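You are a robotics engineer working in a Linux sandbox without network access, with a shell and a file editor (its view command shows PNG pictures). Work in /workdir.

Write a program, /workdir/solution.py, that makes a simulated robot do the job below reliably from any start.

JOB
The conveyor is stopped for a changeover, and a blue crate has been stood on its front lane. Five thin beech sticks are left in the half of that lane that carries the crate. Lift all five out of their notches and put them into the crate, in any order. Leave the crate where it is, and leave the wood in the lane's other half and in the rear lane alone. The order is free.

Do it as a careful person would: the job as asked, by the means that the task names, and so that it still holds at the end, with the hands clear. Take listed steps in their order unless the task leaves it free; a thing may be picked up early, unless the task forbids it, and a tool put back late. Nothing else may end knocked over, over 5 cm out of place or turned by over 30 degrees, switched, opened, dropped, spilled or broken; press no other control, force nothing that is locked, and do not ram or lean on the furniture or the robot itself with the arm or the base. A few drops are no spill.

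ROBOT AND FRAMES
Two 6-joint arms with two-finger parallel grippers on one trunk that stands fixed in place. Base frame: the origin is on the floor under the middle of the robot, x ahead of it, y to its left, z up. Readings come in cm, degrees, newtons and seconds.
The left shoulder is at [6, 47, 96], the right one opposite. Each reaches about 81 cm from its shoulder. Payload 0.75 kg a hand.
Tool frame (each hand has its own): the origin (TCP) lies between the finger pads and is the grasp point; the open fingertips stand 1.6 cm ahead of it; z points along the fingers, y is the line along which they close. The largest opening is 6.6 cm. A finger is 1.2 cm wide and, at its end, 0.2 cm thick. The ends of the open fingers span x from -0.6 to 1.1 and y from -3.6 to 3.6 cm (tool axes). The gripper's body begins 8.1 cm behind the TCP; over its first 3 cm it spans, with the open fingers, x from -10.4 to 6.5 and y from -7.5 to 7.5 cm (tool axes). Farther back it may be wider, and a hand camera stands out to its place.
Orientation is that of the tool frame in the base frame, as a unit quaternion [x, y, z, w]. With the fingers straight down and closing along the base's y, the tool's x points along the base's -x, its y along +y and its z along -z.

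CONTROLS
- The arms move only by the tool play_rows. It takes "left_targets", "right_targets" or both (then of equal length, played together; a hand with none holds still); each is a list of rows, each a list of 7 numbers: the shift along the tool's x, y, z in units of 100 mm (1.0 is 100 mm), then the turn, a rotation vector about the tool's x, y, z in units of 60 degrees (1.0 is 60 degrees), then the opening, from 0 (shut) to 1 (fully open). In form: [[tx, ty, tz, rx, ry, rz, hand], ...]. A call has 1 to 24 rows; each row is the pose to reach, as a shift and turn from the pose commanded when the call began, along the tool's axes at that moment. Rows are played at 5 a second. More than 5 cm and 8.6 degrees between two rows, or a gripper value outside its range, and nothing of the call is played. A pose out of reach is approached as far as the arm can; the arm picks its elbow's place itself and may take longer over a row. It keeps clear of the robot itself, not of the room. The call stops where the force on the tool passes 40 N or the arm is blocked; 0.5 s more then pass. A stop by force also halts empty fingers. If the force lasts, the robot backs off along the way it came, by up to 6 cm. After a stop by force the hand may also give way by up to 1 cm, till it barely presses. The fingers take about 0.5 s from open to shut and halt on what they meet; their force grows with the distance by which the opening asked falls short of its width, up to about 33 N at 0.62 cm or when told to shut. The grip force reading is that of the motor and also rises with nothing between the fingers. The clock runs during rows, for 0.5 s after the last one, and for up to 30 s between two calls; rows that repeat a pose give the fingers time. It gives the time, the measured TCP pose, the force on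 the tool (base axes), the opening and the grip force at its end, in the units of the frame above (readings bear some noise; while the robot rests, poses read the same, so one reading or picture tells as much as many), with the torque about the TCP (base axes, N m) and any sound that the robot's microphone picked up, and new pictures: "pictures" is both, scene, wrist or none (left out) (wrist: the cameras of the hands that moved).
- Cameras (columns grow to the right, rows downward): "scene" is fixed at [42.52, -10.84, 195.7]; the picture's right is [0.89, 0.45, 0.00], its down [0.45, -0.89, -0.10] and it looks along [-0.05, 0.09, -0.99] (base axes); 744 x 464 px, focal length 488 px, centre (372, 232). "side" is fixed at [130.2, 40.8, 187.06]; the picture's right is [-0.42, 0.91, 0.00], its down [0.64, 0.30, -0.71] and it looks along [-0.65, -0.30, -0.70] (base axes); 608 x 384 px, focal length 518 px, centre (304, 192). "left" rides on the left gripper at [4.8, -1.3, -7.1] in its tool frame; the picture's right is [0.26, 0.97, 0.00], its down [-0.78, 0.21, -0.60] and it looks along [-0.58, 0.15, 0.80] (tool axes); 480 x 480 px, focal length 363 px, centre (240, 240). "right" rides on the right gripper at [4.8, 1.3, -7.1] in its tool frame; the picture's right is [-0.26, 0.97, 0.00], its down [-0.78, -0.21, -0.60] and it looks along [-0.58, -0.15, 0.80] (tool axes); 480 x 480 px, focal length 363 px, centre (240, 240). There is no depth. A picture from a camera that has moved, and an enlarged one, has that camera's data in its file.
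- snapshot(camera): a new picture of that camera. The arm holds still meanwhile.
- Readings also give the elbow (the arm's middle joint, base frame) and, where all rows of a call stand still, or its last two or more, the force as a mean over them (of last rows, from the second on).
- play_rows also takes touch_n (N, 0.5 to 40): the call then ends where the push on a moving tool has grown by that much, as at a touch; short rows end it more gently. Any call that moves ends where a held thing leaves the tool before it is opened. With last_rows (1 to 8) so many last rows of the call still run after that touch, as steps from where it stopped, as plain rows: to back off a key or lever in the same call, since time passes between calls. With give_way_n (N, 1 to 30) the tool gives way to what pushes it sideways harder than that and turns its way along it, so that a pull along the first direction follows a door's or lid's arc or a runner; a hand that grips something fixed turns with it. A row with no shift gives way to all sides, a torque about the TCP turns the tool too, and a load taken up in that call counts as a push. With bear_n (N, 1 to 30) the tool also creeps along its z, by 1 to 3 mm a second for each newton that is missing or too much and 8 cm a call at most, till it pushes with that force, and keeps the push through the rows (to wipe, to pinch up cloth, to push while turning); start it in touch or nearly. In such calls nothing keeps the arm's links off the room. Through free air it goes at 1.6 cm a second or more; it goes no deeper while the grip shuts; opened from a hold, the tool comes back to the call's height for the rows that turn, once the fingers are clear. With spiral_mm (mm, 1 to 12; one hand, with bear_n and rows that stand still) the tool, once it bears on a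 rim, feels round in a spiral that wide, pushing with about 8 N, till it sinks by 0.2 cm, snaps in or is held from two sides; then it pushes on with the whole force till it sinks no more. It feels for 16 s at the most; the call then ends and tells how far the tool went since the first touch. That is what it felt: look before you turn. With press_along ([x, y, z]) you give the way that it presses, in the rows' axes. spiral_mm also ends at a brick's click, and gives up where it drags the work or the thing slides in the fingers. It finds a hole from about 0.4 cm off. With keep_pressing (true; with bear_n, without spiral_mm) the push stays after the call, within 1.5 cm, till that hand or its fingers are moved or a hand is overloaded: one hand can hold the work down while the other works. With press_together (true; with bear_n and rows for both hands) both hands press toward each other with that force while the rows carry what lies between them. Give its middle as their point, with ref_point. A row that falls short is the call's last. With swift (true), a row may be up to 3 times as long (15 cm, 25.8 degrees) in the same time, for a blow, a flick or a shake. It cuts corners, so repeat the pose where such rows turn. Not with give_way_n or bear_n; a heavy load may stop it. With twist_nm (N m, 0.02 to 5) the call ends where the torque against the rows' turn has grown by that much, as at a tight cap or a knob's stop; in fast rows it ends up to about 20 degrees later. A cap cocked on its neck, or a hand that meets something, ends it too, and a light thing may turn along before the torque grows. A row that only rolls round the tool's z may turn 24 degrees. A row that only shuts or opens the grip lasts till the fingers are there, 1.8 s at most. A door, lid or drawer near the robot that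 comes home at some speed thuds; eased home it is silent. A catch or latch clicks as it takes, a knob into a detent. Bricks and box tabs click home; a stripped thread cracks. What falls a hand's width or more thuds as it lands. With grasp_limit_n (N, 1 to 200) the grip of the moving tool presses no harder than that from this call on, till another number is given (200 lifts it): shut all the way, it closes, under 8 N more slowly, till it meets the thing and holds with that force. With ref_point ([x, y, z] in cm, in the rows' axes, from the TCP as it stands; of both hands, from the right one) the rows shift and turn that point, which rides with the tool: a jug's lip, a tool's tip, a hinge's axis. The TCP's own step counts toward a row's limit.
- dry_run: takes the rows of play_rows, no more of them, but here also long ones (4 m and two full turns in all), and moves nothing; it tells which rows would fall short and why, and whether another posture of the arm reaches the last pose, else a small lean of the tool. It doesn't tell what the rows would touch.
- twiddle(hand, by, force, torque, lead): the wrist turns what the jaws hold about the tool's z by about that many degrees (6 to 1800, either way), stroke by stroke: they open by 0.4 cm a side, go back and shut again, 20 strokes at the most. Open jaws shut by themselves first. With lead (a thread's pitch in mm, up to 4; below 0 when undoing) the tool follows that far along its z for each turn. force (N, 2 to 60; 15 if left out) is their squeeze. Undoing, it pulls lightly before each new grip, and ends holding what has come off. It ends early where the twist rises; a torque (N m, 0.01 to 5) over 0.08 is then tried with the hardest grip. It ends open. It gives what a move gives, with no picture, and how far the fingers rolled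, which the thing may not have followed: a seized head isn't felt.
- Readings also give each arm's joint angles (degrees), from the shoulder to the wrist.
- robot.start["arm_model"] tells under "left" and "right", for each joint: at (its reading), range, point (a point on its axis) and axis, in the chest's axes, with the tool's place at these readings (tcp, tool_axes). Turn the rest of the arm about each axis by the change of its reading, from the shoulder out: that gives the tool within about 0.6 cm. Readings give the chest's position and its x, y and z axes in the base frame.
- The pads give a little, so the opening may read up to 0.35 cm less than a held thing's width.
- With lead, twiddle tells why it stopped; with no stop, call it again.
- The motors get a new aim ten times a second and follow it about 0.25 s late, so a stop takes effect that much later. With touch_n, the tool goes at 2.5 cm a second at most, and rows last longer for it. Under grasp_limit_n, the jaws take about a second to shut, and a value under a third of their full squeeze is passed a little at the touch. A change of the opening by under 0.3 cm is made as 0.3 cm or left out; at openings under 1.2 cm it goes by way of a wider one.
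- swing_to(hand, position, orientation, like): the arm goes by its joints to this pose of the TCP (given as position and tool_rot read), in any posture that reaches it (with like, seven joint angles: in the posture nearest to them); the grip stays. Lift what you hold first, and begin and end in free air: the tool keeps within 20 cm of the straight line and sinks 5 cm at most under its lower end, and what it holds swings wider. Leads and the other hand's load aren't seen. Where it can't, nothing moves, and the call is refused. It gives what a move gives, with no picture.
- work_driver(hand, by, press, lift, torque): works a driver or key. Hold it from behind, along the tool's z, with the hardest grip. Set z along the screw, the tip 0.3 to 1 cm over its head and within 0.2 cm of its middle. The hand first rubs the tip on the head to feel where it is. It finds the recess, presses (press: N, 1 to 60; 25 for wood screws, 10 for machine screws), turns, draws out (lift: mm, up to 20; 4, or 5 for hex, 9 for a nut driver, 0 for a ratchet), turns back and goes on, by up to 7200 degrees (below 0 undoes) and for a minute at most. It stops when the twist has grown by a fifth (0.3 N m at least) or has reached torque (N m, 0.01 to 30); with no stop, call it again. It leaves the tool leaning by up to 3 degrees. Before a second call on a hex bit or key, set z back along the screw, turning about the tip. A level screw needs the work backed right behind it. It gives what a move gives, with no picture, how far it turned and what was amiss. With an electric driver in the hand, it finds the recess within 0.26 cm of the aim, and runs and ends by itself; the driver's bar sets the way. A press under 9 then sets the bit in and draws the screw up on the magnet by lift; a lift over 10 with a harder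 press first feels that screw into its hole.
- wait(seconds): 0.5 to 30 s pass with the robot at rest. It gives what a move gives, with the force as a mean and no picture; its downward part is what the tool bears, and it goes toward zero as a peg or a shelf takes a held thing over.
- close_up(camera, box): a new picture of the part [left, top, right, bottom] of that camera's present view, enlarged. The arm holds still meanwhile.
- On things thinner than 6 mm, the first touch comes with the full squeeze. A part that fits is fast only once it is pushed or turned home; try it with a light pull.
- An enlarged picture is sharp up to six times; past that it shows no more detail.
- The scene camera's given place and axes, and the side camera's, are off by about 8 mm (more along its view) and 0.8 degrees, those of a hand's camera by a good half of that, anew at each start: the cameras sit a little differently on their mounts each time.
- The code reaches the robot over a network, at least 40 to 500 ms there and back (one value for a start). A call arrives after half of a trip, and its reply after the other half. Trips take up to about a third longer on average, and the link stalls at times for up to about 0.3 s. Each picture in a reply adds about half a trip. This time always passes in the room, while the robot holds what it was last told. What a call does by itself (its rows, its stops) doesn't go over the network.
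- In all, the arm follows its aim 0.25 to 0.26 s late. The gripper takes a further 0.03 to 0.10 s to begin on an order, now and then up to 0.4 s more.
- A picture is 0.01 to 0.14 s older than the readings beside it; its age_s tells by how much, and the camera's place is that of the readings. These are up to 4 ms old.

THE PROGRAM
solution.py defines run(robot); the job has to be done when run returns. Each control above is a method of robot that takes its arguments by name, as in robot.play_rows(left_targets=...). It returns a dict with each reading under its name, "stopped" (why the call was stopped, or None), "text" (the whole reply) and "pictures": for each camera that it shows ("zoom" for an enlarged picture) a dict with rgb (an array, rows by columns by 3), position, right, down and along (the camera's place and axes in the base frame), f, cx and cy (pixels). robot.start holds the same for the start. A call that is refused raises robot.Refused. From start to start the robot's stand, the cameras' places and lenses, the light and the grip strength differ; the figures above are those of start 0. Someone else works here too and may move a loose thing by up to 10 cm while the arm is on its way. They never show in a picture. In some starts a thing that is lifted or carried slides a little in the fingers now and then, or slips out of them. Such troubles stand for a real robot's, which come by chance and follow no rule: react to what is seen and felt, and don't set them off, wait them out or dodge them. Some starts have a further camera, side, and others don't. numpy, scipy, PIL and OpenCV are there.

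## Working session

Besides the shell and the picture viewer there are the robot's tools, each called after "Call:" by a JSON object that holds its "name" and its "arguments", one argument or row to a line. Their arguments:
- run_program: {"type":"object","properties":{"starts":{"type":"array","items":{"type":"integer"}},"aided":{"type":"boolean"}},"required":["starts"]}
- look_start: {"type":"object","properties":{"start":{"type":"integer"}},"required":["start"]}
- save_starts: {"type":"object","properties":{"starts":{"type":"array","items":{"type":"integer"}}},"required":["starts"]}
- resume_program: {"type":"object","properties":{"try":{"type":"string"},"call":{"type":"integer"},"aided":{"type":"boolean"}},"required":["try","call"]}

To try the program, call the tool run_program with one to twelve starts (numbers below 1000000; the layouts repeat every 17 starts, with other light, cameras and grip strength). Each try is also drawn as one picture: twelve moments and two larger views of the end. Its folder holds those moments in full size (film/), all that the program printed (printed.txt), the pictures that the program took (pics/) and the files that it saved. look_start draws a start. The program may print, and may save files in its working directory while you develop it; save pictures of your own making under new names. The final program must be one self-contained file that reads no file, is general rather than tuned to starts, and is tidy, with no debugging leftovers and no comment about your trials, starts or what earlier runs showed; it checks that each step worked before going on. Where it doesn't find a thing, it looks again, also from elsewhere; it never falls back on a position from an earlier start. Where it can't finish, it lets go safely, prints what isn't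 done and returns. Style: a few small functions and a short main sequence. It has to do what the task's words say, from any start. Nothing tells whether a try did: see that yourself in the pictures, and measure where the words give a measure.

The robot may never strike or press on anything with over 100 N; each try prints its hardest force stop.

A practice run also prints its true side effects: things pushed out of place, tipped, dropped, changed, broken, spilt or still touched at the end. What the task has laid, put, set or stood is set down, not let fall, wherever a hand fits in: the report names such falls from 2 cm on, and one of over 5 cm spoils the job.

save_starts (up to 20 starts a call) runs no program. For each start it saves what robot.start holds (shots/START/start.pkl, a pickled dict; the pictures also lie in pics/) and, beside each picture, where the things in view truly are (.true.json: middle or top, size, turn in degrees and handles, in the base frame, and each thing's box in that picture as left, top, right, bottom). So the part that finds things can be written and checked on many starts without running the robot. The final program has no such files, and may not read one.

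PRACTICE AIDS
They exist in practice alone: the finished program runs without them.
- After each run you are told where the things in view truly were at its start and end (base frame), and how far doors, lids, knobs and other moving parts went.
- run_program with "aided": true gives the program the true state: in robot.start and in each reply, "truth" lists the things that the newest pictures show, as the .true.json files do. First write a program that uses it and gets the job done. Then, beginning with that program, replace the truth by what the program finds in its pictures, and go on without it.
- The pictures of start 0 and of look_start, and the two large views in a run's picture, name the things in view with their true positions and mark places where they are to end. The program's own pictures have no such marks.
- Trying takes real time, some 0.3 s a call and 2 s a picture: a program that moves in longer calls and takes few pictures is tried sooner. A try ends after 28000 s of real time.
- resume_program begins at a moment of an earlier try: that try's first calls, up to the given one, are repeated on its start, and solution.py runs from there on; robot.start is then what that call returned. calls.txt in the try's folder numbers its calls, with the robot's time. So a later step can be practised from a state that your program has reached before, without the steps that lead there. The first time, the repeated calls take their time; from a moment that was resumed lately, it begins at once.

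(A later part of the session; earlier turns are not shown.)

View /workdir/v/b.png

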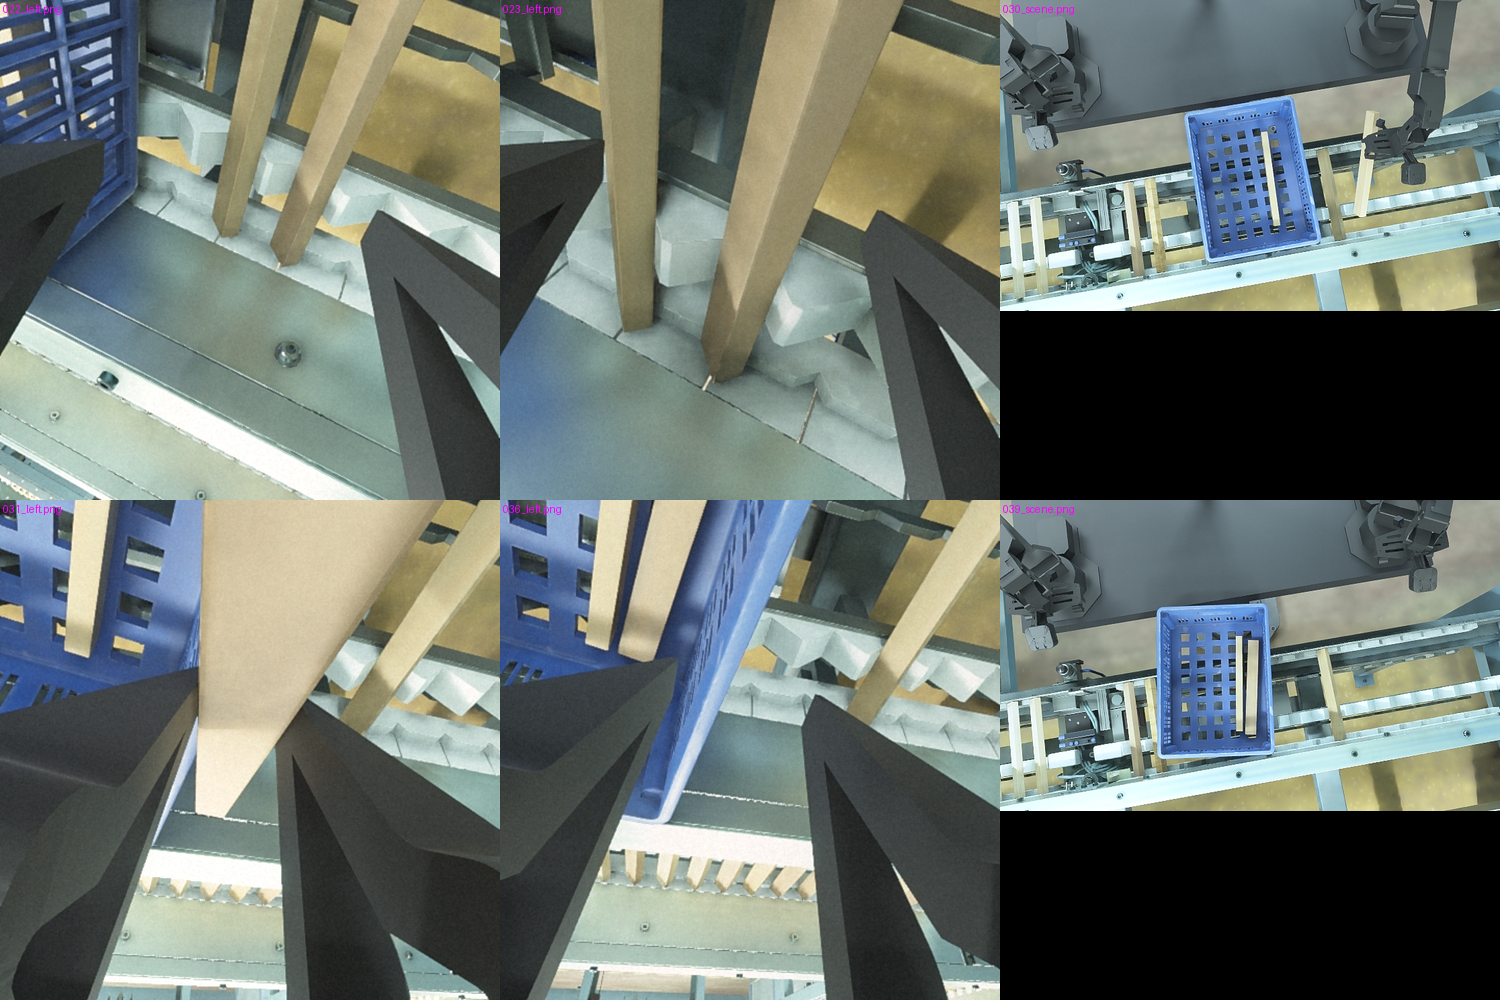

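```bash
cd /workdir; cat > dev/a_head.py <<'EOF'
"""Lift five beech sticks off the conveyor's front lane and lay them in the blue crate.

Lengths are in cm and angles in degrees, in the robot's base frame.
"""
from dataclasses import dataclass

import cv2
import numpy as np
from scipy import ndimage
from scipy.spatial.transform import Rotation

STICKS = 5
STICK_HALF = np.array([14.0, 1.6, 0.95])    # along, across the wide face, across the narrow face
CRATE_OUTER = np.array([20.0, 15.0])        # half sizes
CRATE_INNER = np.array([18.1, 13.1])
CRATE_HEIGHT = 17.0
CRATE_FLOOR = 1.2                           # inner floor above the crate's foot

SHOULDER = {"left": np.array([6.0, 47.0, 96.0]), "right": np.array([6.0, -47.0, 96.0])}
UPPER_ARM, FOREARM, WRIST_TO_TCP = 30.6, 30.0, 20.0
FULL_OPENING = 6.6
UP = np.array([0.0, 0.0, 1.0])


# ---------------------------------------------------------------- geometry

def turn(axis, degrees):
    """Rotation matrices about a base axis, for one angle or an array of them."""
    vector = np.multiply.outer(degrees, np.eye(3)["xyz".index(axis)])
    return Rotation.from_rotvec(vector, degrees=True).as_matrix()


def hand_axes(lean=0.0, pitch=0.0, frame=np.eye(3)):
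    """Tool axes with the fingers down: the wrist leans toward +y, the fingers pitch toward +x."""
    return frame @ turn("x", -np.asarray(lean, float)) @ turn("y", -pitch) @ np.diag([-1.0, 1.0, -1.0])


@dataclass
class Stick:
    centre: np.ndarray
    yaw: float
    slope: float = 0.0      # the far end lies lower by this angle
    spin: float = 45.0      # the wide face's angle from the level, about the long axis

    @property
    def frame(self):
        return turn("z", self.yaw) @ turn("y", self.slope)

    @property
    def axes(self):
        return self.frame @ turn("x", self.spin)


@dataclass
class Crate:
    foot: np.ndarray        # middle of the underside
    yaw: float

    @property
    def frame(self):
        return turn("z", self.yaw)

    @property
    def rim(self):
        return self.foot[2] + CRATE_HEIGHT

    def local(self, points):
        return (points - self.foot) @ self.frame

    def world(self, points):
        return np.asarray(points) @ self.frame.T + self.foot


EOF
cat > dev/c_plan.py <<'EOF'
# ---------------------------------------------------------------- planning

def box_distance(points, half):
    """Signed distance to a box that is centred on the origin."""
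    beyond = np.abs(points) - half
    return np.linalg.norm(np.maximum(beyond, 0), axis=-1) + np.minimum(beyond.max(axis=-1), 0)


def wall_distance(points, crate):
    local = crate.local(points)
    ring = np.maximum(box_distance(local[..., :2], CRATE_OUTER), -box_distance(local[..., :2], CRATE_INNER))
    above = local[..., 2] - CRATE_HEIGHT
    return np.where(above > 0, np.hypot(np.maximum(ring, 0), above), ring)


def stick_distance(points, stick):
    return box_distance((points - stick.centre) @ stick.axes, STICK_HALF)


def finger_points(opening):
    """Points on the fingers' outer faces, in the tool frame."""
    return np.array([[0, side * (opening / 2 + 0.2 + 0.35 * (1.6 - z)), z]
                     for side in (-1, 1) for z in (1.6, 0.6, -0.4, -1.4, -2.6, -4.0, -6.0)])


BODY_POINTS = np.array([[x, side * y, z] for side in (-1, 1) for x, y, z in (
    (3.5, 7.5, -8.1), (-3.5, 7.5, -8.1), (3.5, 7.5, -11.1), (-3.5, 7.5, -11.1), (6.5, 3.0, -6.0),
    (6.5, 3.0, -11.1), (-10.4, 3.5, -8.1), (-10.4, 3.5, -13.0), (4.0, 4.0, -14.5), (-4.0, 4.0, -14.5))])


def placed(points, tcp, axes):
    """Tool-frame points in the base frame, for any array of poses."""
    return tcp[..., None, :] + points @ np.swapaxes(axes, -1, -2)


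def stretch(side, tcp, axes):
    """Distance from the shoulder to the wrist."""
    return np.linalg.norm(tcp - WRIST_TO_TCP * axes[..., 2] - SHOULDER[side], axis=-1)


def forearm_points(side, tcp, axes):
    """Points on the forearm's axis, with the elbow up."""
    wrist = tcp - WRIST_TO_TCP * axes[..., 2]
    chord = wrist - SHOULDER[side]
    length = np.linalg.norm(chord, axis=-1, keepdims=True)
    rise = UP - chord * chord[..., 2:] / length ** 2
    rise /= np.linalg.norm(rise, axis=-1, keepdims=True)
    elbow = SHOULDER[side] + chord / 2 + rise * np.sqrt(np.maximum(FOREARM ** 2 - length ** 2 / 4, 0))
    return wrist[..., None, :] + np.linspace(0, 0.8, 9)[:, None] * (elbow - wrist)[..., None, :]


def crate_gap(side, tcp, axes, opening, crate):
    """The least room between the crate's walls and the hand or forearm."""
    hand = placed(np.vstack([BODY_POINTS, finger_points(opening)]), tcp, axes)
    return np.minimum(wall_distance(hand, crate).min(axis=-1),
                      wall_distance(forearm_points(side, tcp, axes), crate).min(axis=-1) - 4.0)


def shortfall(gap, wanted):
    return np.maximum(wanted - gap, 0) ** 2


def reach_cost(side, tcp, axes):
    length = stretch(side, tcp, axes)
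    return 0.1 * shortfall(-length, -56.0) + 100 * shortfall(-length, -59.3)


def grasp_pose(stick, lean, pitch):
    axes = hand_axes(lean, pitch, stick.frame)
    return stick.centre + GRASP_DEPTH * axes[..., 2], axes


GRASP_DEPTH = 0.2


def choose_lean(side, stick, pitch, crate, others):
    """The lean that meets the stick's faces best while the hand stays clear; also its least gap."""
    leans = np.arange(-45.0, 46.0, 2.5)
    tcp, axes = grasp_pose(stick, leans, pitch)
    off_wide_faces = np.abs((leans + stick.spin) % 180 - 90)
    cost = np.minimum((off_wide_faces / 25) ** 2, 0.3 + ((90 - off_wide_faces) / 15) ** 2)
    cost = np.minimum(cost, 3.5) + (leans / 27) ** 2 + reach_cost(side, tcp, axes)
    gap = np.min([crate_gap(side, tcp - back * axes[..., 2], axes, FULL_OPENING, crate)
                  for back in (0, 4, 8)], axis=0)
    cost += shortfall(gap, 3.5) + 10 * shortfall(gap, 1.5)
    hand = placed(np.vstack([BODY_POINTS, finger_points(FULL_OPENING - 1)]), tcp, axes)
    cost += shortfall(hand[:, :len(BODY_POINTS), 2].min(axis=-1) - crate.foot[2], 1.0)
    for other in others:
        cost += 2 * shortfall(stick_distance(hand, other).min(axis=-1), 0.8)
    best = np.argmin(cost)
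    return leans[best], gap[best]


def plan_descent(side, crate, laid, pitch, hold):
    """Poses from over the crate down to a free strip of its floor, and their cost.

    `hold` is the held stick's middle in the tool frame. The strip and the hand's lean are
    chosen level by level, for reach and for room beside the walls and the sticks laid before.
    """
    offsets, leans = np.arange(-10.5, 10.6, 0.5), np.arange(-50.0, 51.0, 2.5)
    heights = CRATE_FLOOR + np.array([1.7, 5.5, 9.5, 13.5, 17.5, 21.5, 26.0])
    axes = np.broadcast_to(hand_axes(leans, pitch, crate.frame), (len(offsets), len(leans), 3, 3))
    toward_arm = 1 if side == "left" else -1
    total, poses = [], []
    for height in heights:
        middle = crate.world([[-1.7, y, height] for y in offsets])[:, None]
        tcp = middle - axes @ hold
        gap = crate_gap(side, tcp, axes, 2.5, crate)
        cost = reach_cost(side, tcp, axes) + shortfall(gap, 3.5) + 10 * shortfall(gap, 2.0)
        if total:
            steps = np.hypot(*np.meshgrid(np.arange(-4, 5), np.arange(-4, 5))) ** 2
            cost += ndimage.grey_erosion(total[-1], structure=-0.02 * steps, mode="nearest")
        else:
            hand = placed(np.vstack([BODY_POINTS, finger_points(2.5)]), tcp, axes)
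            cost += 0.25 * toward_arm * offsets[:, None] + (leans / 30) ** 2 + 3 * shortfall(-np.abs(leans) / 5, -6)
            cost += 3 * shortfall(hand[..., :len(BODY_POINTS), 2].min(axis=-1) - crate.foot[2] - CRATE_FLOOR, 1.5)
            cost += 3 * shortfall(CRATE_INNER[1] - np.abs(offsets[:, None]), 3.8)
            load = middle[..., None, :] + np.linspace(-13, 13, 7)[:, None] * crate.frame[:, 0]
            for other in laid:
                cost += 8 * shortfall(stick_distance(hand, other).min(axis=-1), 1.0)
                cost += 8 * shortfall(stick_distance(load, other).min(axis=-1), 2.4)
        total.append(cost)
        poses.append(tcp)
    rows, columns = np.indices(total[0].shape)
    cell = np.unravel_index(np.argmin(total[-1]), rows.shape)
    least, path = total[-1][cell], []
    for cost, tcp in zip(total[::-1], poses[::-1]):
        near = (np.abs(rows - cell[0]) <= 4) & (np.abs(columns - cell[1]) <= 4)
        step = 0.02 * ((rows - cell[0]) ** 2 + (columns - cell[1]) ** 2)
        cell = np.unravel_index(np.argmin(np.where(near, cost + step, np.inf)), rows.shape)
        path.append((tcp[cell], axes[cell]))
    return path, least


EOF
cat > dev/t_plan.py <<'EOF'
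import time
exec(open('dev/a_head.py').read()+open('dev/c_plan.py').read())
def lean_of(R): return np.degrees(np.arctan2(-R[1,2],-R[2,2]))
for cx,cy in [(42,1.5),(47,-3.5),(47,1.5),(52,-3.5)]:
  for order in ['LLLRR','RRLLL']:
    crate=Crate(np.array([cx,cy,73.8]),0.); laid=[]; out=[]
    for o in order:
        side={'L':'left','R':'right'}[o]
        res={p:plan_descent(side,crate,laid,p,np.zeros(3)) for p in (12,18,24)}
        p=min(res,key=lambda p:res[p][1]+p/12)
        path,c=res[p]
        tcp,R=path[-1]
        g=min(crate_gap(side,t,r,2.5,crate) for t,r in path); st=max(stretch(side,t,r) for t,r in path)
        out.append(f'{o} p{p} y{tcp[1]-cy:+.1f} l{lean_of(R):+.0f} (top {path[0][0][1]-cy:+.0f} {lean_of(path[0][1]):+.0f}) g{g:.1f} s{st:.0f} c{c:.0f}')
        laid.append(Stick(np.array([cx-1.7,tcp[1],76.6]),0,0,90))
    print(cx,cy,' | '.join(out))
  sticks=[Stick(np.array([cx+7.5,cy+d,72.5]),0) for d in (37.1,30.3,23.6,-30.3,-37.1)]
  print([np.round(choose_lean('left' if i<3 else 'right',s,18,crate,sticks[i+1:]),1).tolist() for i,s in enumerate(sticks)])
t=time.time(); plan_descent(side,crate,laid,18,np.zeros(3)); print(time.time()-t)
EOF
python3 dev/t_plan.py
```

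```text
42 1.5 L p12 y-5.5 l+22 (top -6 +28) g3.4 s56 c-1 | L p12 y-1.5 l+12 (top -2 +18) g4.8 s56 c-0 | L p12 y+3.0 l-5 (top +2 +7) g3.3 s56 c1 | R p12 y+8.0 l-30 (top +8 -42) g2.2 s56 c6 | R p12 y-9.0 l+32 (top -9 +5) g1.6 s59 c33
42 1.5 R p12 y+5.5 l-22 (top +6 -35) g3.4 s56 c-1 | R p12 y+1.5 l-12 (top +2 -25) g4.4 s56 c-0 | L p12 y-5.5 l+22 (top -6 +28) g3.4 s56 c-1 | L p12 y-2.5 l+12 (top -2 +20) g4.8 s56 c12 | L p12 y-9.0 l+32 (top -8 +35) g1.6 s56 c29
[[22.5, 17.6], [22.5, 10.8], [22.5, 4.1], [15.0, 3.1], [22.5, 7.9]]
47 -3.5 L p18 y-1.5 l+18 (top +0 +32) g3.3 s57 c0 | L p24 y+3.0 l-2 (top +4 +18) g2.9 s57 c2 | L p18 y-6.5 l+28 (top -4 +45) g2.0 s59 c6 | R p12 y+8.0 l-30 (top +8 -38) g2.2 s56 c6 | R p12 y-9.0 l+32 (top -9 +7) g1.6 s58 c37
47 -3.5 R p12 y+5.5 l-22 (top +6 -32) g3.4 s56 c-1 | R p12 y+1.5 l-12 (top +2 -22) g4.4 s56 c-0 | L p18 y-4.0 l+20 (top -2 +38) g2.9 s58 c1 | L p18 y-6.5 l+28 (top -4 +45) g2.0 s59 c29 | L p12 y-1.0 l+20 (top -0 +38) g2.9 s57 c35
[[22.5, 17.6], [22.5, 10.8], [22.5, 4.1], [15.0, 3.1], [22.5, 7.9]]
47 1.5 L p12 y-5.5 l+22 (top -6 +38) g3.4 s56 c-1 | L p12 y-1.5 l+12 (top -2 +28) g4.4 s56 c-0 | L p12 y+3.0 l-5 (top +4 +12) g3.3 s57 c1 | R p12 y+8.0 l-30 (top +6 -48) g2.2 s59 c7 | R p18 y-8.0 l+28 (top -8 -5) g1.5 s59 c44
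47 1.5 R p12 y+4.0 l-22 (top +2 -38) g3.5 s57 c-0 | R p12 y+0.0 l-12 (top -2 -28) g3.3 s57 c1 | L p12 y-7.0 l+30 (top -7 +42) g3.2 s56 c-1 | L p12 y-4.0 l+12 (top -2 +28) g3.3 s57 c12 | L p12 y+9.0 l-32 (top +9 -0) g1.6 s59 c22
[[22.5, 17.6], [22.5, 10.8], [22.5, 4.1], [15.0, 3.1], [22.5, 7.9]]
52 -3.5 L p24 y+0.5 l+15 (top +0 +40) g2.2 s58 c4 | L p24 y+4.5 l-2 (top +2 +35) g1.4 s59 c18 | L p24 y-3.0 l+22 (top -2 +45) g1.3 s59 c28 | R p18 y-8.0 l+28 (top -8 -2) g1.5 s59 c17 | R p12 y+9.0 l-32 (top +7 -50) g1.6 s58 c18
52 -3.5 R p12 y+6.0 l-28 (top +4 -42) g3.5 s57 c-0 | R p12 y+2.0 l-18 (top +0 -32) g3.6 s56 c0 | L p24 y-3.0 l+22 (top -2 +45) g1.3 s59 c17 | L p24 y+0.0 l+18 (top -1 +42) g2.0 s58 c52 | L p24 y-5.5 l+30 (top -2 +48) g0.2 s59 c79
[[22.5, 17.6], [22.5, 10.8], [22.5, 4.1], [15.0, 3.1], [22.5, 7.9]]
0.12427353858947754
```

```bash
cd /workdir; python3 - <<'EOF'
s=open('dev/c_plan.py').read()
s=s[:s.index('def plan_descent')]
s=s.replace("GRASP_DEPTH = 0.2\n\n\n","")
s+='''def floor_gap(offsets, wood):
    """Signed distance across the crate from the wood that lies in it."""
    if not wood.any():
        return np.full(np.shape(offsets), 20.0)
    distance = (ndimage.distance_transform_edt(~wood) - ndimage.distance_transform_edt(wood)) * FLOOR_STEP
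    return np.interp(offsets, FLOOR_STRIPS, distance)


@dataclass
class Descent:
    path: list          # poses from over the crate down to its floor
    shove: tuple        # where the stick is then slid to along the floor, to leave room for the next
    cost: float


def plan_descent(side, crate, wood, pitch, hold):
    """Choose a free strip of the floor and the hand's lean at each level, for reach and for room.

    `hold` is the held stick's middle in the tool frame.
    """
    offsets, leans = np.arange(-10.0, 10.1, 0.5), np.arange(-50.0, 51.0, 2.5)
    heights = CRATE_FLOOR + np.array([1.7, 5.5, 9.5, 13.5, 17.5, 21.5, 26.0])
    axes = np.broadcast_to(hand_axes(leans, pitch, crate.frame), (len(offsets), len(leans), 3, 3))
    rows, columns = np.indices(axes.shape[:2])
    away = (-1 if side == "left" else 1) * offsets[:, None]
    tcps = [crate.world([[-1.6, y, height] for y in offsets])[:, None] - axes @ hold for height in heights]
    gaps = [crate_gap(side, tcp, axes, 2.5, crate) for tcp in tcps]
    strain = [reach_cost(side, tcp, axes) + shortfall(gap, 3.3) + 10 * shortfall(gap, 2.0)
              for tcp, gap in zip(tcps, gaps)]

    hand = crate.local(placed(np.vstack([BODY_POINTS, finger_points(2.2)]), tcps[0], axes))
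    over_floor = hand[..., 2] - CRATE_FLOOR
    strain[0] += (leans / 30) ** 2 + shortfall(-np.abs(leans) / 2.5, -9)
    strain[0] += 3 * shortfall(over_floor[..., :len(BODY_POINTS)].min(axis=-1), 1.5)
    beside_wood = np.maximum(floor_gap(hand[..., 1], wood), over_floor - 2 * STICK_HALF[1]).min(axis=-1)
    totals = [strain[0] - 0.1 * away + 5 * shortfall(beside_wood, 0.9)
              + 5 * shortfall(floor_gap(offsets, wood), 2.5)[:, None]]
    step_cost = 0.02 * np.hypot(*np.mgrid[-4:5, -4:5]) ** 2
    for level in strain[1:]:
        totals.append(level + ndimage.grey_erosion(totals[-1], structure=-step_cost, mode="nearest"))

    cell, path = np.unravel_index(np.argmin(totals[-1]), rows.shape), []
    for total, tcp in zip(totals[::-1], tcps[::-1]):
        down, across = np.abs(rows - cell[0]), np.abs(columns - cell[1])
        onward = np.where(np.maximum(down, across) <= 4, total + 0.02 * (down ** 2 + across ** 2), np.inf)
        cell = np.unravel_index(np.argmin(onward), rows.shape)
        path.append((tcp[cell], axes[cell]))

    ahead = np.sign(away[-1, 0]) * FLOOR_STRIPS > away[cell[0], 0]
    room = CRATE_INNER[1] - 4.5 - 1.7 * FLOOR_STEP * np.count_nonzero(wood & ahead)
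    allowed = (away >= away[cell[0], 0]) & (away <= max(room, away[cell[0], 0]))
    end = np.unravel_index(np.argmin(np.where(allowed, strain[0] - 0.8 * away, np.inf)), rows.shape)
    return Descent(path, (tcps[0][end], axes[end]), totals[-1].min() + strain[0][end] - 0.8 * away[end[0], 0])


'''
open('dev/c_plan.py','w').write(s)
s=open('dev/a_head.py').read()
s=s.replace("FULL_OPENING = 6.6\n","FULL_OPENING = 6.6\nGRASP_DEPTH = 0.2                           # the TCP goes this far past the stick's middle\nFLOOR_STEP = 0.25\nFLOOR_STRIPS = np.arange(-13.0, 13.1, FLOOR_STEP)\n")
open('dev/a_head.py','w').write(s)
EOF
cat > dev/t_plan.py <<'EOF'
import time
exec(open('dev/a_head.py').read()+open('dev/c_plan.py').read())
def lean_of(R): return np.degrees(np.arctan2(-R[1,2],-R[2,2]))
for cx,cy in [(42,1.5),(47,-3.5),(47,1.5),(52,-3.5)]:
  for W in (2.1,3.3):
    crate=Crate(np.array([cx,cy,73.8]),0.); laid=[]; out=[]
    for o in 'LLLRR':
        side={'L':'left','R':'right'}[o]; sg=-1 if o=='L' else 1
        wood=np.zeros(len(FLOOR_STRIPS),bool)
        for y in laid: wood|=np.abs(FLOOR_STRIPS-y)<W/2
        res={p:plan_descent(side,crate,wood,p,np.zeros(3)) for p in (12,18,24)}
        p=min(res,key=lambda p:res[p].cost+p/12)
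        d=res[p]; path=d.path; tcp,R=path[-1]; ye=tcp[1]-cy; yf=d.shove[0][1]-cy
        g=min(crate_gap(side,t,r,2.5,crate) for t,r in path+[d.shove]); st=max(stretch(side,t,r) for t,r in path+[d.shove])
        out.append(f'{o}{p} {ye:+.1f}/{lean_of(R):+.0f}>{yf:+.1f}/{lean_of(d.shove[1]):+.0f} g{g:.1f} s{st:.0f} c{d.cost:.0f}')
        lim=sg*yf+2.0+W/2; new=[]
        for y in sorted(laid,key=lambda y:sg*y):
            if sg*y>sg*ye: y=sg*max(sg*y,lim); lim=sg*y+W
            new.append(y)
        laid=new+[yf]
    print(cx,cy,W,' | '.join(out), np.round(sorted(laid),1))
EOF
python3 dev/t_plan.py
```

```text
42 1.5 2.1 L12 -3.5/+10>-6.0/+22 g2.9 s56 c-4 | L12 -2.0/+7>-4.5/+15 g3.2 s56 c-3 | L12 -0.5/+7>-0.5/-0 g4.7 s56 c-0 | R12 +5.0/-18>+6.0/-22 g2.9 s56 c-4 | R12 +3.0/-5>+4.5/-15 g3.2 s58 c4 [-7.6 -4.5 -0.5  4.5  7.6]
42 1.5 3.3 L12 -3.5/+10>-6.0/+22 g2.9 s56 c-4 | L12 -1.5/+7>-3.0/+5 g3.3 s56 c-2 | L12 +2.0/-0>+2.0/-0 g3.6 s56 c2 | R12 +7.5/-25>+7.5/-25 g1.8 s57 c3 | R12 +5.0/-18>+5.0/-18 g3.1 s56 c26 [-6.6 -3.   2.   5.   8.6]
47 -3.5 2.1 L24 -1.0/+15>-5.0/+22 g2.7 s58 c-2 | L24 -1.0/+15>-4.5/+22 g2.8 s57 c-2 | L18 -0.5/+15>-0.5/+15 g3.3 s57 c0 | R12 +5.0/-18>+6.0/-22 g2.9 s56 c-4 | R12 +3.0/-5>+4.5/-15 g3.2 s57 c4 [-7.6 -4.5 -0.5  4.5  7.6]
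47 -3.5 3.3 L24 -1.0/+15>-5.0/+22 g2.7 s58 c-2 | L18 -0.5/+15>-3.0/+20 g3.0 s58 c-1 | L24 +1.5/+5>+1.5/+5 g3.1 s57 c2 | R12 +7.0/-22>+7.0/-22 g1.9 s56 c-0 | R12 +4.5/-15>+4.5/-15 g3.2 s56 c26 [-6.6 -3.   1.5  4.5  8.2]
47 1.5 2.1 L12 -3.5/+15>-6.0/+22 g2.9 s56 c-4 | L12 -2.0/+10>-4.5/+18 g3.6 s56 c-3 | L12 -0.5/+10>-0.5/+7 g3.8 s56 c-0 | R18 +5.0/-22>+5.5/-22 g3.2 s57 c-3 | R24 +2.5/-2>+4.5/-18 g2.7 s59 c7 [-7.6 -4.5 -0.5  4.5  7.6]
47 1.5 3.3 L12 -3.5/+15>-6.0/+22 g2.9 s56 c-4 | L12 -1.5/+10>-3.0/+12 g4.3 s57 c-2 | L12 +2.0/-0>+2.0/-0 g3.3 s57 c2 | R12 +7.5/-25>+7.5/-25 g1.8 s59 c6 | R18 +5.0/-18>+5.0/-22 g2.9 s58 c27 [-6.6 -3.   2.   5.   8.6]
52 -3.5 2.1 L24 +0.5/+15>+0.5/+15 g2.2 s58 c6 | L24 +4.0/-0>+0.5/+15 g1.6 s59 c15 | L24 +4.0/-0>+0.5/+15 g1.6 s59 c15 | R12 +6.0/-22>+6.0/-22 g2.9 s58 c-3 | R24 +3.5/-10>+4.5/-18 g3.2 s57 c14 [-4.6 -2.6  0.5  4.5  7.6]
52 -3.5 3.3 L24 +0.5/+15>+0.5/+15 g2.2 s58 c6 | L24 +4.0/-0>+0.5/+15 g1.6 s59 c20 | L24 +4.0/-0>+2.5/+5 g1.6 s59 c22 | R12 +7.0/-22>+7.0/-25 g1.9 s59 c7 | R18 -8.0/+28>-8.0/+28 g1.5 s59 c51 [-8.  -4.4 -1.   2.5  7. ]
```

```bash
cd /workdir; python3 - <<'EOF'
s=open('dev/c_plan.py').read()
s=s.replace("def plan_descent(side, crate, wood, pitch, hold):","def plan_descent(side, crate, wood, laid, pitch, hold):")
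s=s.replace("room = CRATE_INNER[1] - 4.5 - 1.7 * FLOOR_STEP * np.count_nonzero(wood & ahead)","room = CRATE_INNER[1] - 3.6 - min(1.5 * FLOOR_STEP * np.count_nonzero(wood & ahead), 3.3 * laid)\n    if laid >= STICKS - 1:\n        room = -np.inf")
s=s.replace(".min(axis=-1) - 4.0)",".min(axis=-1) - 2.8)")
open('dev/c_plan.py','w').write(s)
EOF
sed -i 's/plan_descent(side,crate,wood,p,/plan_descent(side,crate,wood,len(laid),p,/' dev/t_plan.py; python3 dev/t_plan.py
cat > dev/b_see.py <<'EOF'
# ---------------------------------------------------------------- seeing

class View:
    """A picture with its camera."""

    def __init__(self, picture, shift=0.0):
        self.rgb = np.asarray(picture["rgb"], np.float32)
        self.position = np.asarray(picture["position"], float) + shift
        self.axes = np.array([picture[name] for name in ("right", "down", "along")], float)
        self.f = float(picture["f"])
        self.middle = np.array([picture["cx"], picture["cy"]], float) - 0.5

    def project(self, points):
        local = (points - self.position) @ self.axes.T
        return self.middle + self.f * local[..., :2] / np.maximum(local[..., 2:], 0.5)

    def on_level(self, pixels, height):
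        rays = np.insert((pixels - self.middle) / self.f, 2, 1.0, axis=-1) @ self.axes
        return self.position + rays * (height - self.position[2]) / rays[..., 2:]


def sample(image, pixels, outside=0.0):
    """The image's values at an array of pixel positions."""
    grid = pixels.reshape(-1, pixels.shape[-2], 2).astype(np.float32)
    values = cv2.remap(image, grid, None, cv2.INTER_LINEAR, borderValue=(outside,) * 4)
    return values.reshape(pixels.shape[:-1] + image.shape[2:])


def ramp(values, low, high):
    return np.clip((values - low) / (high - low), 0, 1)


def blueness(view):
    red, green, blue = np.moveaxis(cv2.GaussianBlur(view.rgb, (0, 0), 0.6), -1, 0)
    return ramp((blue - red) / (blue + 15), 0.15, 0.35) * ramp((blue - green) / (blue + 15), 0.05, 0.17)


def outline_contrast(view, blue, crate, reach):
    """How well the crate's outline runs between blue and not blue, from 0 to 1."""
    corners = np.array([[x, y, z] for x in (-1, 1) for y in (-1, 1) for z in (0, 1)]) * [*CRATE_OUTER, CRATE_HEIGHT]
    hull = cv2.convexHull(view.project(crate.world(corners)).astype(np.float32))[:, 0]
    edges = np.roll(hull, -1, axis=0) - hull
    lengths = np.linalg.norm(edges, axis=1)
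    outward = edges[:, ::-1] * [1, -1] / lengths[:, None]
    points = hull[:, None] + np.linspace(0.06, 0.94, 40)[:, None] * edges[:, None]
    contrast = sum(sample(blue, points - step * outward[:, None]) - sample(blue, points + step * outward[:, None])
                   for step in (0.4 * reach, reach))
    return np.average(contrast.mean(axis=1), weights=lengths) / 2


def fit_crate(view, guesses, free_height):
    """The crate's pose that fits the picture best, from the best of some guesses; None if none fits."""
    blue = blueness(view)

    def crate_at(pose):
        return Crate(np.array([pose[0], pose[1], pose[3] if free_height else guesses[0].foot[2]]), pose[2])

    start = max(guesses, key=lambda crate: outline_contrast(view, blue, crate, 8))
    pose = np.array([*start.foot[:2], start.yaw, start.foot[2]][:4 if free_height else 3])
    for reach in (10, 4, 1.5):
        blurred = cv2.GaussianBlur(blue, (0, 0), reach / 2.5)
        simplex = pose + np.vstack([np.zeros(len(pose)), np.diag([1, 1, 2, 3][:len(pose)]) * reach / 6])
        pose = optimize.minimize(lambda p: -outline_contrast(view, blurred, crate_at(p), reach), pose,
                                 method="Nelder-Mead", options=dict(initial_simplex=simplex, xatol=0.02)).x
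    return crate_at(pose) if outline_contrast(view, blue, crate_at(pose), 4) > 0.35 else None


def find_crate(view):
    """The crate's pose from the largest blue patch; its known size gives its height."""
    mask = cv2.morphologyEx((blueness(view) > 0.6).astype(np.uint8), cv2.MORPH_OPEN, np.ones((3, 3)))
    labels, count = ndimage.label(mask)
    if count == 0:
        return None
    patch = np.argwhere(labels == 1 + np.argmax(np.bincount(labels.ravel())[1:]))[:, ::-1].astype(float)
    guesses = []
    for rim in np.arange(60.0, 120.0, 3.0):
        middle, size, yaw = cv2.minAreaRect(view.on_level(patch, rim)[:, :2].astype(np.float32))
        yaw = (yaw + 90 * (size[0] < size[1]) + 90) % 180 - 90
        guesses += [Crate(np.array([middle[0] + dx, middle[1] + dy, rim - CRATE_HEIGHT]), yaw)
                    for dx in (-1.5, 0, 1.5) for dy in (-3, -1.5, 0, 1.5, 3)]
    return fit_crate(view, guesses, free_height=True)


def follow_crate(view, crate):
    """Find the crate again near where it was, though an arm may hide a part of it."""
    shifts = np.arange(-12.0, 12.1, 2.0)
    guesses = [Crate(crate.foot + [dx, dy, 0], crate.yaw + yaw)
               for dx in shifts for dy in shifts for yaw in (-20, -10, 0, 10, 20) if np.hypot(dx, dy) <= 12]
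    return fit_crate(view, guesses, free_height=False)


def wood_in_crate(view, crate):
    """Which strips of the crate's floor have wood on them."""
    warm = ramp((view.rgb[..., 0] - view.rgb[..., 2]) / (view.rgb[..., 2] + 15), -0.2, 0.0)
    floor = np.stack(np.meshgrid(np.arange(-17.5, 17.6, FLOOR_STEP), FLOOR_STRIPS, [CRATE_FLOOR]), axis=-1)[:, :, 0]
    seen = np.min([sample(warm, view.project(crate.world(floor + lift * UP))) for lift in (0.3, 1.7)], axis=0)
    long_runs = ndimage.binary_opening(seen > 0.5, np.ones((3, int(6 / FLOOR_STEP))))
    return long_runs.mean(axis=1) > 0.3


EOF
sed -i 's/from scipy import ndimage/from scipy import ndimage, optimize/' dev/a_head.py
cat > dev/t_crate.py <<'EOF'
import time,pickle,json,sys
exec(open('dev/a_head.py').read()+open('dev/b_see.py').read())
for run in ['004_start0','005_start1','005_start2','005_start3','005_start11']:
    log=pickle.load(open(f'runs/{run}/log.pkl','rb')); first=None; out=[]
    for tag,r in log:
        if tag!='scene': continue
        v=View(r['pictures']['scene']); T=[t for t in r['truth'] if t['name']=='good crate'][0]
        t0=time.time(); c=find_crate(v) if first is None else follow_crate(v,first); dt=time.time()-t0
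        if first is None: first=c
        if c is None: out.append('None'); continue
        e=c.foot-np.array(T['top'])+[0,0,1.2]; first=c
        out.append('%.1f,%.1f,%.1f,%.0f'%(*e,c.yaw-T['yaw']))
        w=wood_in_crate(v,c)
    lab,n=ndimage.label(w)
    print(run,' '.join(out[:9]),'%.1fs'%dt)
    print('   ',[(FLOOR_STRIPS[s][0].item(),FLOOR_STRIPS[s][-1].item()) for s, in ndimage.find_objects(lab)], sorted((round(t['centre'][1]-T['top'][1],1),t['tilt']) for t in r['truth'] if 'stretcher' in t['name']))
EOF
python3 dev/t_crate.py
```

```text
42 1.5 2.1 L12 -3.5/+10>-6.0/+22 g2.9 s56 c-4 | L12 -2.0/+7>-6.0/+22 g2.9 s56 c-4 | L12 -2.0/+7>-3.0/+5 g3.3 s56 c-2 | R12 +4.0/-15>+6.0/-22 g2.9 s56 c-4 | R12 +2.0/-10>+2.0/-7 g4.6 s57 c-1 [-9. -6. -3.  2.  6.]
42 1.5 3.3 L12 -3.5/+10>-6.0/+22 g2.9 s56 c-4 | L12 -1.5/+7>-6.0/+22 g2.9 s56 c-4 | L12 -1.5/+7>-2.5/+2 g3.4 s56 c-2 | R12 +4.0/-15>+6.0/-22 g2.9 s56 c-4 | R12 +2.0/-10>+2.0/-7 g4.6 s57 c-0 [-9.6 -6.2 -2.5  2.   6. ]
47 -3.5 2.1 L18 -2.0/+20>-5.5/+22 g3.2 s59 c-2 | L18 -1.5/+20>-5.5/+22 g3.2 s59 c-2 | L18 -1.5/+20>-3.0/+22 g3.2 s57 c-1 | R12 +4.0/-12>+6.0/-22 g2.9 s56 c-4 | R12 +2.0/-7>+2.0/-5 g4.3 s56 c-2 [-8.6 -6.  -3.   2.   6. ]
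47 -3.5 3.3 L18 -2.0/+20>-5.5/+22 g3.2 s59 c-2 | L24 -1.0/+15>-5.5/+22 g3.0 s58 c-3 | L18 -1.0/+18>-2.5/+20 g3.4 s57 c-1 | R12 +4.0/-12>+6.0/-22 g2.9 s56 c-4 | R12 +2.0/-10>+2.0/-5 g4.3 s56 c-0 [-9.4 -6.2 -2.5  2.   6. ]
47 1.5 2.1 L12 -3.5/+15>-6.0/+22 g2.9 s56 c-4 | L12 -2.0/+10>-6.0/+22 g2.9 s56 c-4 | L12 -2.0/+10>-3.0/+12 g4.3 s57 c-2 | R12 +2.5/-20>+6.0/-22 g2.9 s59 c-3 | R12 +2.5/-20>+2.5/-20 g3.6 s57 c-1 [-9.  -6.  -3.   2.5  6. ]
47 1.5 3.3 L12 -3.5/+15>-6.0/+22 g2.9 s56 c-4 | L12 -1.5/+10>-6.0/+22 g2.9 s56 c-4 | L12 -1.5/+10>-2.5/+12 g4.8 s56 c-2 | R18 +3.5/-20>+5.5/-22 g3.2 s57 c-3 | R12 +2.0/-18>+2.0/-18 g3.6 s57 c4 [-9.6 -6.2 -2.5  2.   5.6]
52 -3.5 2.1 L24 -1.0/+20>-2.5/+22 g2.6 s59 c1 | L24 +1.5/+7>-2.5/+22 g2.6 s59 c3 | L24 +1.5/+7>-2.5/+22 g2.6 s59 c3 | R12 +3.0/-20>+6.0/-22 g2.9 s58 c-3 | R12 +2.5/-18>+2.5/-18 g3.6 s57 c-1 [-7.6 -5.6 -2.5  2.5  6. ]
52 -3.5 3.3 L24 -1.0/+20>-2.5/+22 g2.6 s59 c1 | L24 +2.0/+5>-2.5/+22 g2.6 s59 c4 | L24 +2.0/+5>-2.5/+22 g2.6 s59 c4 | R12 +3.5/-20>+6.0/-22 g2.9 s58 c-3 | R18 +2.0/-10>+2.0/-12 g4.5 s57 c-0 [-9.4 -6.2 -2.5  2.   6. ]
004_start0 0.4,-0.8,0.7,0 0.4,-0.8,0.7,0 0.4,-0.8,0.7,0 0.4,-0.8,0.7,0 0.5,-0.8,0.7,0 0.4,-0.8,0.7,0 0.4,-0.8,0.7,0 0.4,-0.8,0.7,0 0.4,-0.8,0.7,0 0.1s
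    [(-6.0, -3.75), (-2.5, 5.75)] [(-5.0, 90), (-1.1, 90), (-0.8, 90), (1.6, 0), (4.6, 90)]
005_start1 2.2,0.8,-0.4,-1 2.2,0.8,-0.4,-1 2.2,0.8,-0.4,-1 2.2,0.8,-0.4,-1 2.2,0.8,-0.4,-1 2.2,0.8,-0.4,-1 2.2,0.8,-0.4,-1 1.8,0.7,-0.4,-1 1.8,0.8,-0.4,-1 0.1s
    [(-12.0, -4.5), (-3.0, -0.5), (0.5, 6.5)] [(-10.2, 180), (-6.3, 0), (-1.9, 90), (2.3, 180), (5.2, 90)]
005_start2 -1.5,-1.1,-3.6,-1 -1.5,-1.1,-3.6,-1 -1.5,-1.1,-3.6,-1 -1.5,-1.1,-3.6,-1 -1.5,-1.1,-3.6,-1 -1.5,-1.2,-3.6,-1 -1.5,-1.1,-3.6,-1 -1.5,-1.1,-3.6,-1 -1.5,-1.2,-3.6,-1 0.2s
    [(-8.0, -5.25), (-4.5, -0.75), (-0.25, 8.5)] [(-6.4, 90), (-2.3, 90), (1.5, 90), (4.2, 90), (7.2, 90)]
005_start3 -0.8,-0.5,-1.8,-0 -0.8,-0.5,-1.8,-0 -0.8,-0.5,-1.8,-0 -0.8,-0.5,-1.8,-0 -0.8,-0.3,-1.8,0 -0.8,-0.3,-1.8,0 -0.8,-0.3,-1.8,0 -0.8,-0.3,-1.8,-1 -0.8,-0.4,-1.8,-1 0.1s
    [(-7.75, -5.0), (-2.75, -1.0), (1.5, 6.75), (7.5, 11.0)] [(-6.4, 90), (-1.9, 90), (2.6, 90), (5.5, 90), (9.3, 0)]
005_start11 -1.3,0.5,-0.3,1 -1.4,0.5,-0.3,1 -1.3,0.5,-0.3,1 -1.3,0.5,-0.3,1 -1.3,0.5,-0.3,1 -1.3,0.6,-0.3,1 -1.3,0.5,-0.3,1 -1.3,0.5,-0.3,1 -1.3,0.6,-0.3,1 0.1s
    [(1.75, 10.0)] [(-31.0, 45), (-24.2, 45), (3.1, 90), (7.6, 90), (22.4, 90)]
```

```bash
cd /workdir; cat > dev/d_arm.py <<'EOF'
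# ---------------------------------------------------------------- moving

class Arm:
    """One arm. It keeps track of the commanded pose, from which the rows are reckoned."""

    def __init__(self, robot, side):
        self.robot, self.side = robot, side
        self.reply = robot.start
        self.opening = FULL_OPENING
        self.aim = self.pose

    @property
    def pose(self):
        return (np.array(self.reply[f"{self.side}_position"], float),
                Rotation.from_quat(self.reply[f"{self.side}_tool_rot"]).as_matrix())

    @property
    def width(self):
        return self.reply[f"{self.side}_gripper_width"]

    @property
    def holding(self):
        return self.opening == 0 and self.width > 0.8

    def look(self):
        return View(self.robot.snapshot(camera=self.side)["pictures"][self.side])

    def play(self, poses, **options):
        """Play up to 24 poses as rows; False if the call was stopped."""
        position, axes = self.aim
        rows = [[*((to - position) @ axes / 10), *(Rotation.from_matrix(axes.T @ turned).as_rotvec(degrees=True) / 60),
                 self.opening / FULL_OPENING] for to, turned in poses]
        self.reply = self.robot.play_rows(**{f"{self.side}_targets": np.array(rows).tolist()}, **options)
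        self.aim = poses[-1]
        if self.reply["stopped"] or np.linalg.norm(self.pose[0] - self.aim[0]) > 3.5:
            self.aim = self.pose
        return not self.reply["stopped"]

    def move(self, *poses, step=3.0, **options):
        """Go through the poses in straight lines of `step` cm a row; False if stopped on the way."""
        rows = []
        for (start, start_axes), (end, end_axes) in zip((self.aim,) + poses, poses):
            swing = Rotation.from_matrix(start_axes.T @ end_axes).as_rotvec(degrees=True)
            count = int(np.ceil(max(np.linalg.norm(end - start) / step, np.linalg.norm(swing) / min(6, 4 * step), 1)))
            rows += [(start + (end - start) * part, start_axes @ Rotation.from_rotvec(swing * part, degrees=True).as_matrix())
                     for part in np.arange(1, count + 1) / count]
        return all(self.play(rows[first:first + 24], **options) for first in range(0, len(rows), 24))

    def corrected(self, pose):
        """The command that brings the tool to a pose, if it keeps trailing its command as it does now."""
        (aim, aim_axes), (position, axes) = self.aim, self.pose
        return pose[0] + aim - position, aim_axes @ axes.T @ pose[1]

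    def insist(self, *poses, step=3.0):
        """Move through free air, going on after a stop."""
        return all(any(self.move(pose, step=step) for _ in range(3)) for pose in poses)

    def feel_down(self, path):
        """Follow a downward path till the tool bears on something; a stop that friction caused is passed."""
        for _ in range(8):
            before = self.pose[0][2]
            rest = [pose for pose in path[:-1] if pose[0][2] < self.aim[0][2] - 1.0] + path[-1:]
            if self.move(*rest, step=0.5, touch_n=8) or before - self.pose[0][2] < 0.25:
                return

    def grip(self, opening):
        self.opening = min(opening, FULL_OPENING)
        self.play([self.aim] * 2)

    def rise_to(self, height):
        position, axes = self.aim
        return position[2] >= height or self.insist((np.array([*position[:2], height]), axes))

    def park(self):
        """Stand back beside the shoulder, out of the scene camera's way."""
        self.insist((SHOULDER[self.side] * [1, 0.8, 1] + [16, 0, 12], hand_axes()), step=4.0)
        self.aim = self.pose


EOF
cat > dev/dbg.py <<'EOF'
# ---- development only
import pickle, io
_LOG = []; _TXT = open('trace.txt', 'w')
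def note(*a):
    def f(x):
        if isinstance(x, (Stick, Crate)): return str([np.round(v, 1).tolist() for v in vars(x).values()]).replace(', ', ',')
        if isinstance(x, (np.ndarray, float, np.floating)): return str(np.round(x, 1).tolist()).replace(', ', ',')
        if isinstance(x, (list, tuple)): return '[' + ' '.join(f(y) for y in x) + ']'
        return str(x)
    _TXT.write(' '.join(f(x) for x in a) + '\n'); _TXT.flush()
class Spy:
    def __init__(s, robot): s._r = robot; s.start = robot.start; s.Refused = robot.Refused; s.n = 0; s.tag = ''; s.truth = robot.start.get('truth')
    def __getattr__(s, name):
        fn = getattr(s._r, name)
        def call(**kw):
            r = fn(**kw); s.n += 1
            if r.get('pictures'):
                _LOG.append(dict(r, n=s.n, tag=s.tag)); s.truth = r.get('truth')
            if name == 'play_rows':
                side = 'left' if 'left_targets' in kw else 'right'
                extra = [k for k in r['text'].split('\n') if 'heard' in k or 'reach' in k or 'short' in k]
                if r['stopped'] or extra: note('   #%d t%.0f' % (s.n, r['time_s']), side, np.array(r[side + '_position']), 'w', r[side + '_gripper_width'], (r['stopped'] or '').split('): ')[-1][:38], [e[:80] for e in extra])
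            return r
        return call
def dump():
    pickle.dump(_LOG, open('log.pkl', 'wb'))
def true_sticks(T):
    out = []
    for t in T or []:
        if 'stretcher' in t['name']:
            a = np.radians(t['tilt']); ext = t['foot_top_z'][1] - t['foot_top_z'][0]
            out.append((np.array(t['centre']), t['yaw'], t['tilt'], ext))
    return out
EOF
cat > dev/p3.py <<'EOF'
def run(robot):
    robot = Spy(robot)
    try: main(robot)
    finally: dump()
def main(robot):
    arms = {s: Arm(robot, s) for s in SHOULDER}
    for a in arms.values(): a.park()
    def scene(tag):
        robot.tag = tag
        v = View(robot.snapshot(camera='scene')['pictures']['scene'])
        g = [t for t in robot.truth if t['name'] == 'good crate'][0]
        return v, Crate(np.array(g['top']) - [0, 0, 1.2], g['yaw']), [Stick(c, y, 0, t) for c, y, t, e in true_sticks(robot.truth)]
    def near(c): return min(true_sticks(robot.truth) or [(np.zeros(3),)], key=lambda s: np.linalg.norm(s[0] - c))
    v, crate, sticks = scene('scene'); seen = find_crate(v)
    for it in range(9):
        if it: v, crate, sticks = scene('scene'); seen = follow_crate(v, seen)
        out = [s for s in sticks if np.any(np.abs(crate.local(s.centre)[:2]) > CRATE_OUTER) and s.centre[2] > 60]
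        note('crate', crate, 'out', out if it == 0 or len(out) > 5 - it else len(out))
        if not out: break
        stick = max(out, key=lambda s: s.centre[1]); others = [s for s in out if s is not stick]
        side = 'left' if stick.centre[1] > crate.foot[1] else 'right'; a = arms[side]
        wood = wood_in_crate(v, seen); laid = 5 - len(out)
        pitch = min((12, 18, 24), key=lambda p: plan_descent(side, crate, wood, laid, p, np.zeros(3)).cost + p / 12)
        lean, gap = choose_lean(side, stick, pitch, crate, others)
        tcp, axes = grasp_pose(stick, lean, pitch)
        hover = tcp - 5 * axes[:, 2]; look = hover + [-4, 0, 11]
        a.grip(6.6)
        a.insist((np.array([*look[:2], crate.rim + 8]), hand_axes(lean, 0, stick.frame)), (look, hand_axes(lean, 0, stick.frame)))
        robot.tag = 'look'; a.look()
        a.move((hover, axes), step=2)
        robot.tag = 'hover'; a.look()
        if np.linalg.norm(near(stick.centre)[0] - stick.centre) > 0.5:
            note('MOVED', stick, near(stick.centre)); a.rise_to(crate.rim + 8); a.park(); continue
        a.move(a.corrected((tcp, axes)), step=1)
        e = (a.pose[0] - tcp) @ axes
        a.grip(0); w0 = a.width
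        p, R = a.aim
        ok = a.move((p + [0, 0, 5], R), step=1) and a.move((np.array([p[0] - 1.5, p[1], crate.rim + 10]), R))
        note(side, 'pitch', pitch, 'lean', lean, 'gap', gap, 'err', e, 'w', w0, a.width)
        def held(tag):
            robot.tag = tag; a.look(); c, y, t, ext = near(a.pose[0])
            note('  ', tag, 'hold', (c - a.pose[0]) @ a.pose[1], 'yaw', y, 'tilt', t, 'ext', ext, 'w', a.width)
        if a.holding:
            held('held')
            d = plan_descent(side, crate, wood, laid, pitch, np.zeros(3))
            a.move(d.path[0])
        if a.holding:
            held('over'); v, c2, _ = scene('sceneover')
            if np.linalg.norm(c2.foot - crate.foot) > 0.5:
                note('CRATE MOVED', c2); crate = c2; d = plan_descent(side, crate, wood, laid, pitch, np.zeros(3)); a.move(d.path[0])
            a.move(d.path[1], step=1.5)
            path = [a.corrected(q) for q in d.path[2:]]
            path.append((path[-1][0] - [0, 0, 2.5], path[-1][1]))
            a.feel_down(path)
            note('   landed', a.pose[0] - d.path[-1][0], 'y', crate.local(a.pose[0])[1])
            if a.holding and np.linalg.norm(d.shove[0] - d.path[-1][0]) > 0.8:
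                z = a.pose[0][2]
                a.aim = a.aim
                up = np.array([0, 0, z - d.path[-1][0][2] + 0.8])
                a.move((d.path[-1][0] + up, d.path[-1][1]), (d.shove[0] + up, d.shove[1]), step=0.7)
                z1 = a.pose[0] - d.shove[0]
                a.feel_down([(d.shove[0] - [0, 0, 2.5], d.shove[1])])
                note('   shoved', z1, a.pose[0] - d.shove[0], 'y', crate.local(a.pose[0])[1])
            if it == 2 and 'side' in robot.start['pictures']: robot.tag = 'side'; robot.snapshot(camera='side')
            a.grip(a.width + 1.2)
            p, R = a.aim
            a.insist((p - 5 * R[:, 2], R), step=1.5); a.insist(*d.path[-4::-1])
        else: note('   LOST')
        a.rise_to(crate.rim + 8); a.park()
    note('end', [(round(s.centre[1] - crate.foot[1], 1), s.centre[2], s.yaw, s.spin) for s in sticks], crate)
EOF
cat dev/a_head.py dev/b_see.py dev/c_plan.py dev/d_arm.py dev/dbg.py dev/p3.py > solution.py
```

```text
(no output)
```

Call:
{"name": "run_program", "arguments": {
  "starts": [3,11],
  "aided": true
}}

```text
start 3: the program ran to its end; ended at 222 s after 143 calls; force stops 0; side effects: none; picture: runs/006_start3/film.png
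truly, at the start (base frame, cm): thin beech stretcher middle [49.5, 25.1, 72.5], turned 0.0 degrees; good crate top [42.0, 1.5, 75.0], turned 0.0 degrees; thin beech stretcher middle [49.6, 31.8, 72.5], turned 0.0 degrees; thin beech stretcher middle [49.5, 38.5, 72.5], turned 0.0 degrees; stained beech stretcher middle [49.4, -28.9, 72.5], turned 0.0 degrees; thin beech stretcher middle [49.6, -35.6, 72.5], turned 0.0 degrees; blue crate middle [42.0, 1.5, 82.3], turned 0.0 degrees
truly, at the end (base frame, cm): thin beech stretcher middle [42.0, -9.3, 75.9], turned 4.0 degrees; good crate top [42.0, 1.5, 75.0], turned 0.0 degrees; thin beech stretcher middle [40.8, -5.0, 75.9], turned 2.0 degrees; thin beech stretcher middle [40.2, -2.0, 76.6], turned 1.0 degrees; stained beech stretcher middle [40.0, 10.8, 76.6], turned 1.0 degrees; thin beech stretcher middle [40.0, 5.9, 75.9], turned 1.0 degrees; pressure knob middle [27.5, -55.7, 70.5], turned to 1440.0 degrees (shut 0.0, open 1440.0)
truly, parts that move: pressure knob turns from 0 (shut) to 1440 (open) degrees: 1440 at the start, 1440 to 1440 on the way, 1440 at the end; walking beam slides from 0 (shut) to 67 (open) mm: 0 at the start, 0 to 0 on the way, 0 at the end; beam lift slides from 0 (shut) to 61 (open) mm: -0 at the start, -0 to -0 on the way, -0 at the end

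start 11: the program ran to its end; ended at 236 s after 160 calls; force stops 3, the hardest at 40 N; side effects: stretcher a on the floor; picture: runs/006_start11/film.png
truly, at the start (base frame, cm): thin beech stretcher middle [59.5, 20.1, 72.5], turned 0.0 degrees; good crate top [52.0, -3.5, 75.0], turned 0.0 degrees; thin beech stretcher middle [59.6, 26.8, 72.5], turned 0.0 degrees; thin beech stretcher middle [59.4, 33.6, 72.5], turned 0.0 degrees; stained beech stretcher middle [59.4, -33.8, 72.5], turned 0.0 degrees; thin beech stretcher middle [59.6, -40.6, 72.5], turned 0.0 degrees; blue crate middle [52.0, -3.5, 82.3], turned 0.0 degrees
truly, at the end (base frame, cm): thin beech stretcher middle [51.0, -14.8, 76.6], turned 1.0 degrees; good crate top [52.0, -3.5, 75.0], turned 0.0 degrees; thin beech stretcher middle [50.8, -9.5, 75.9], turned 1.0 degrees; thin beech stretcher middle [22.5, 28.4, 0.9], turned -51.0 degrees; stained beech stretcher middle [51.3, 7.8, 75.9], turned 2.0 degrees; thin beech stretcher middle [50.7, 4.4, 75.9], turned 2.0 degrees
truly, parts that move: walking beam slides from 0 (shut) to 67 (open) mm: 0 at the start, 0 to 0 on the way, 0 at the end; beam lift slides from 0 (shut) to 61 (open) mm: -0 at the start, -0 to -0 on the way, -0 at the end; pressure knob turns from 0 (shut) to 1440 (open) degrees: 1440 at the start, 1440 to 1440 on the way, 1440 at the end
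```

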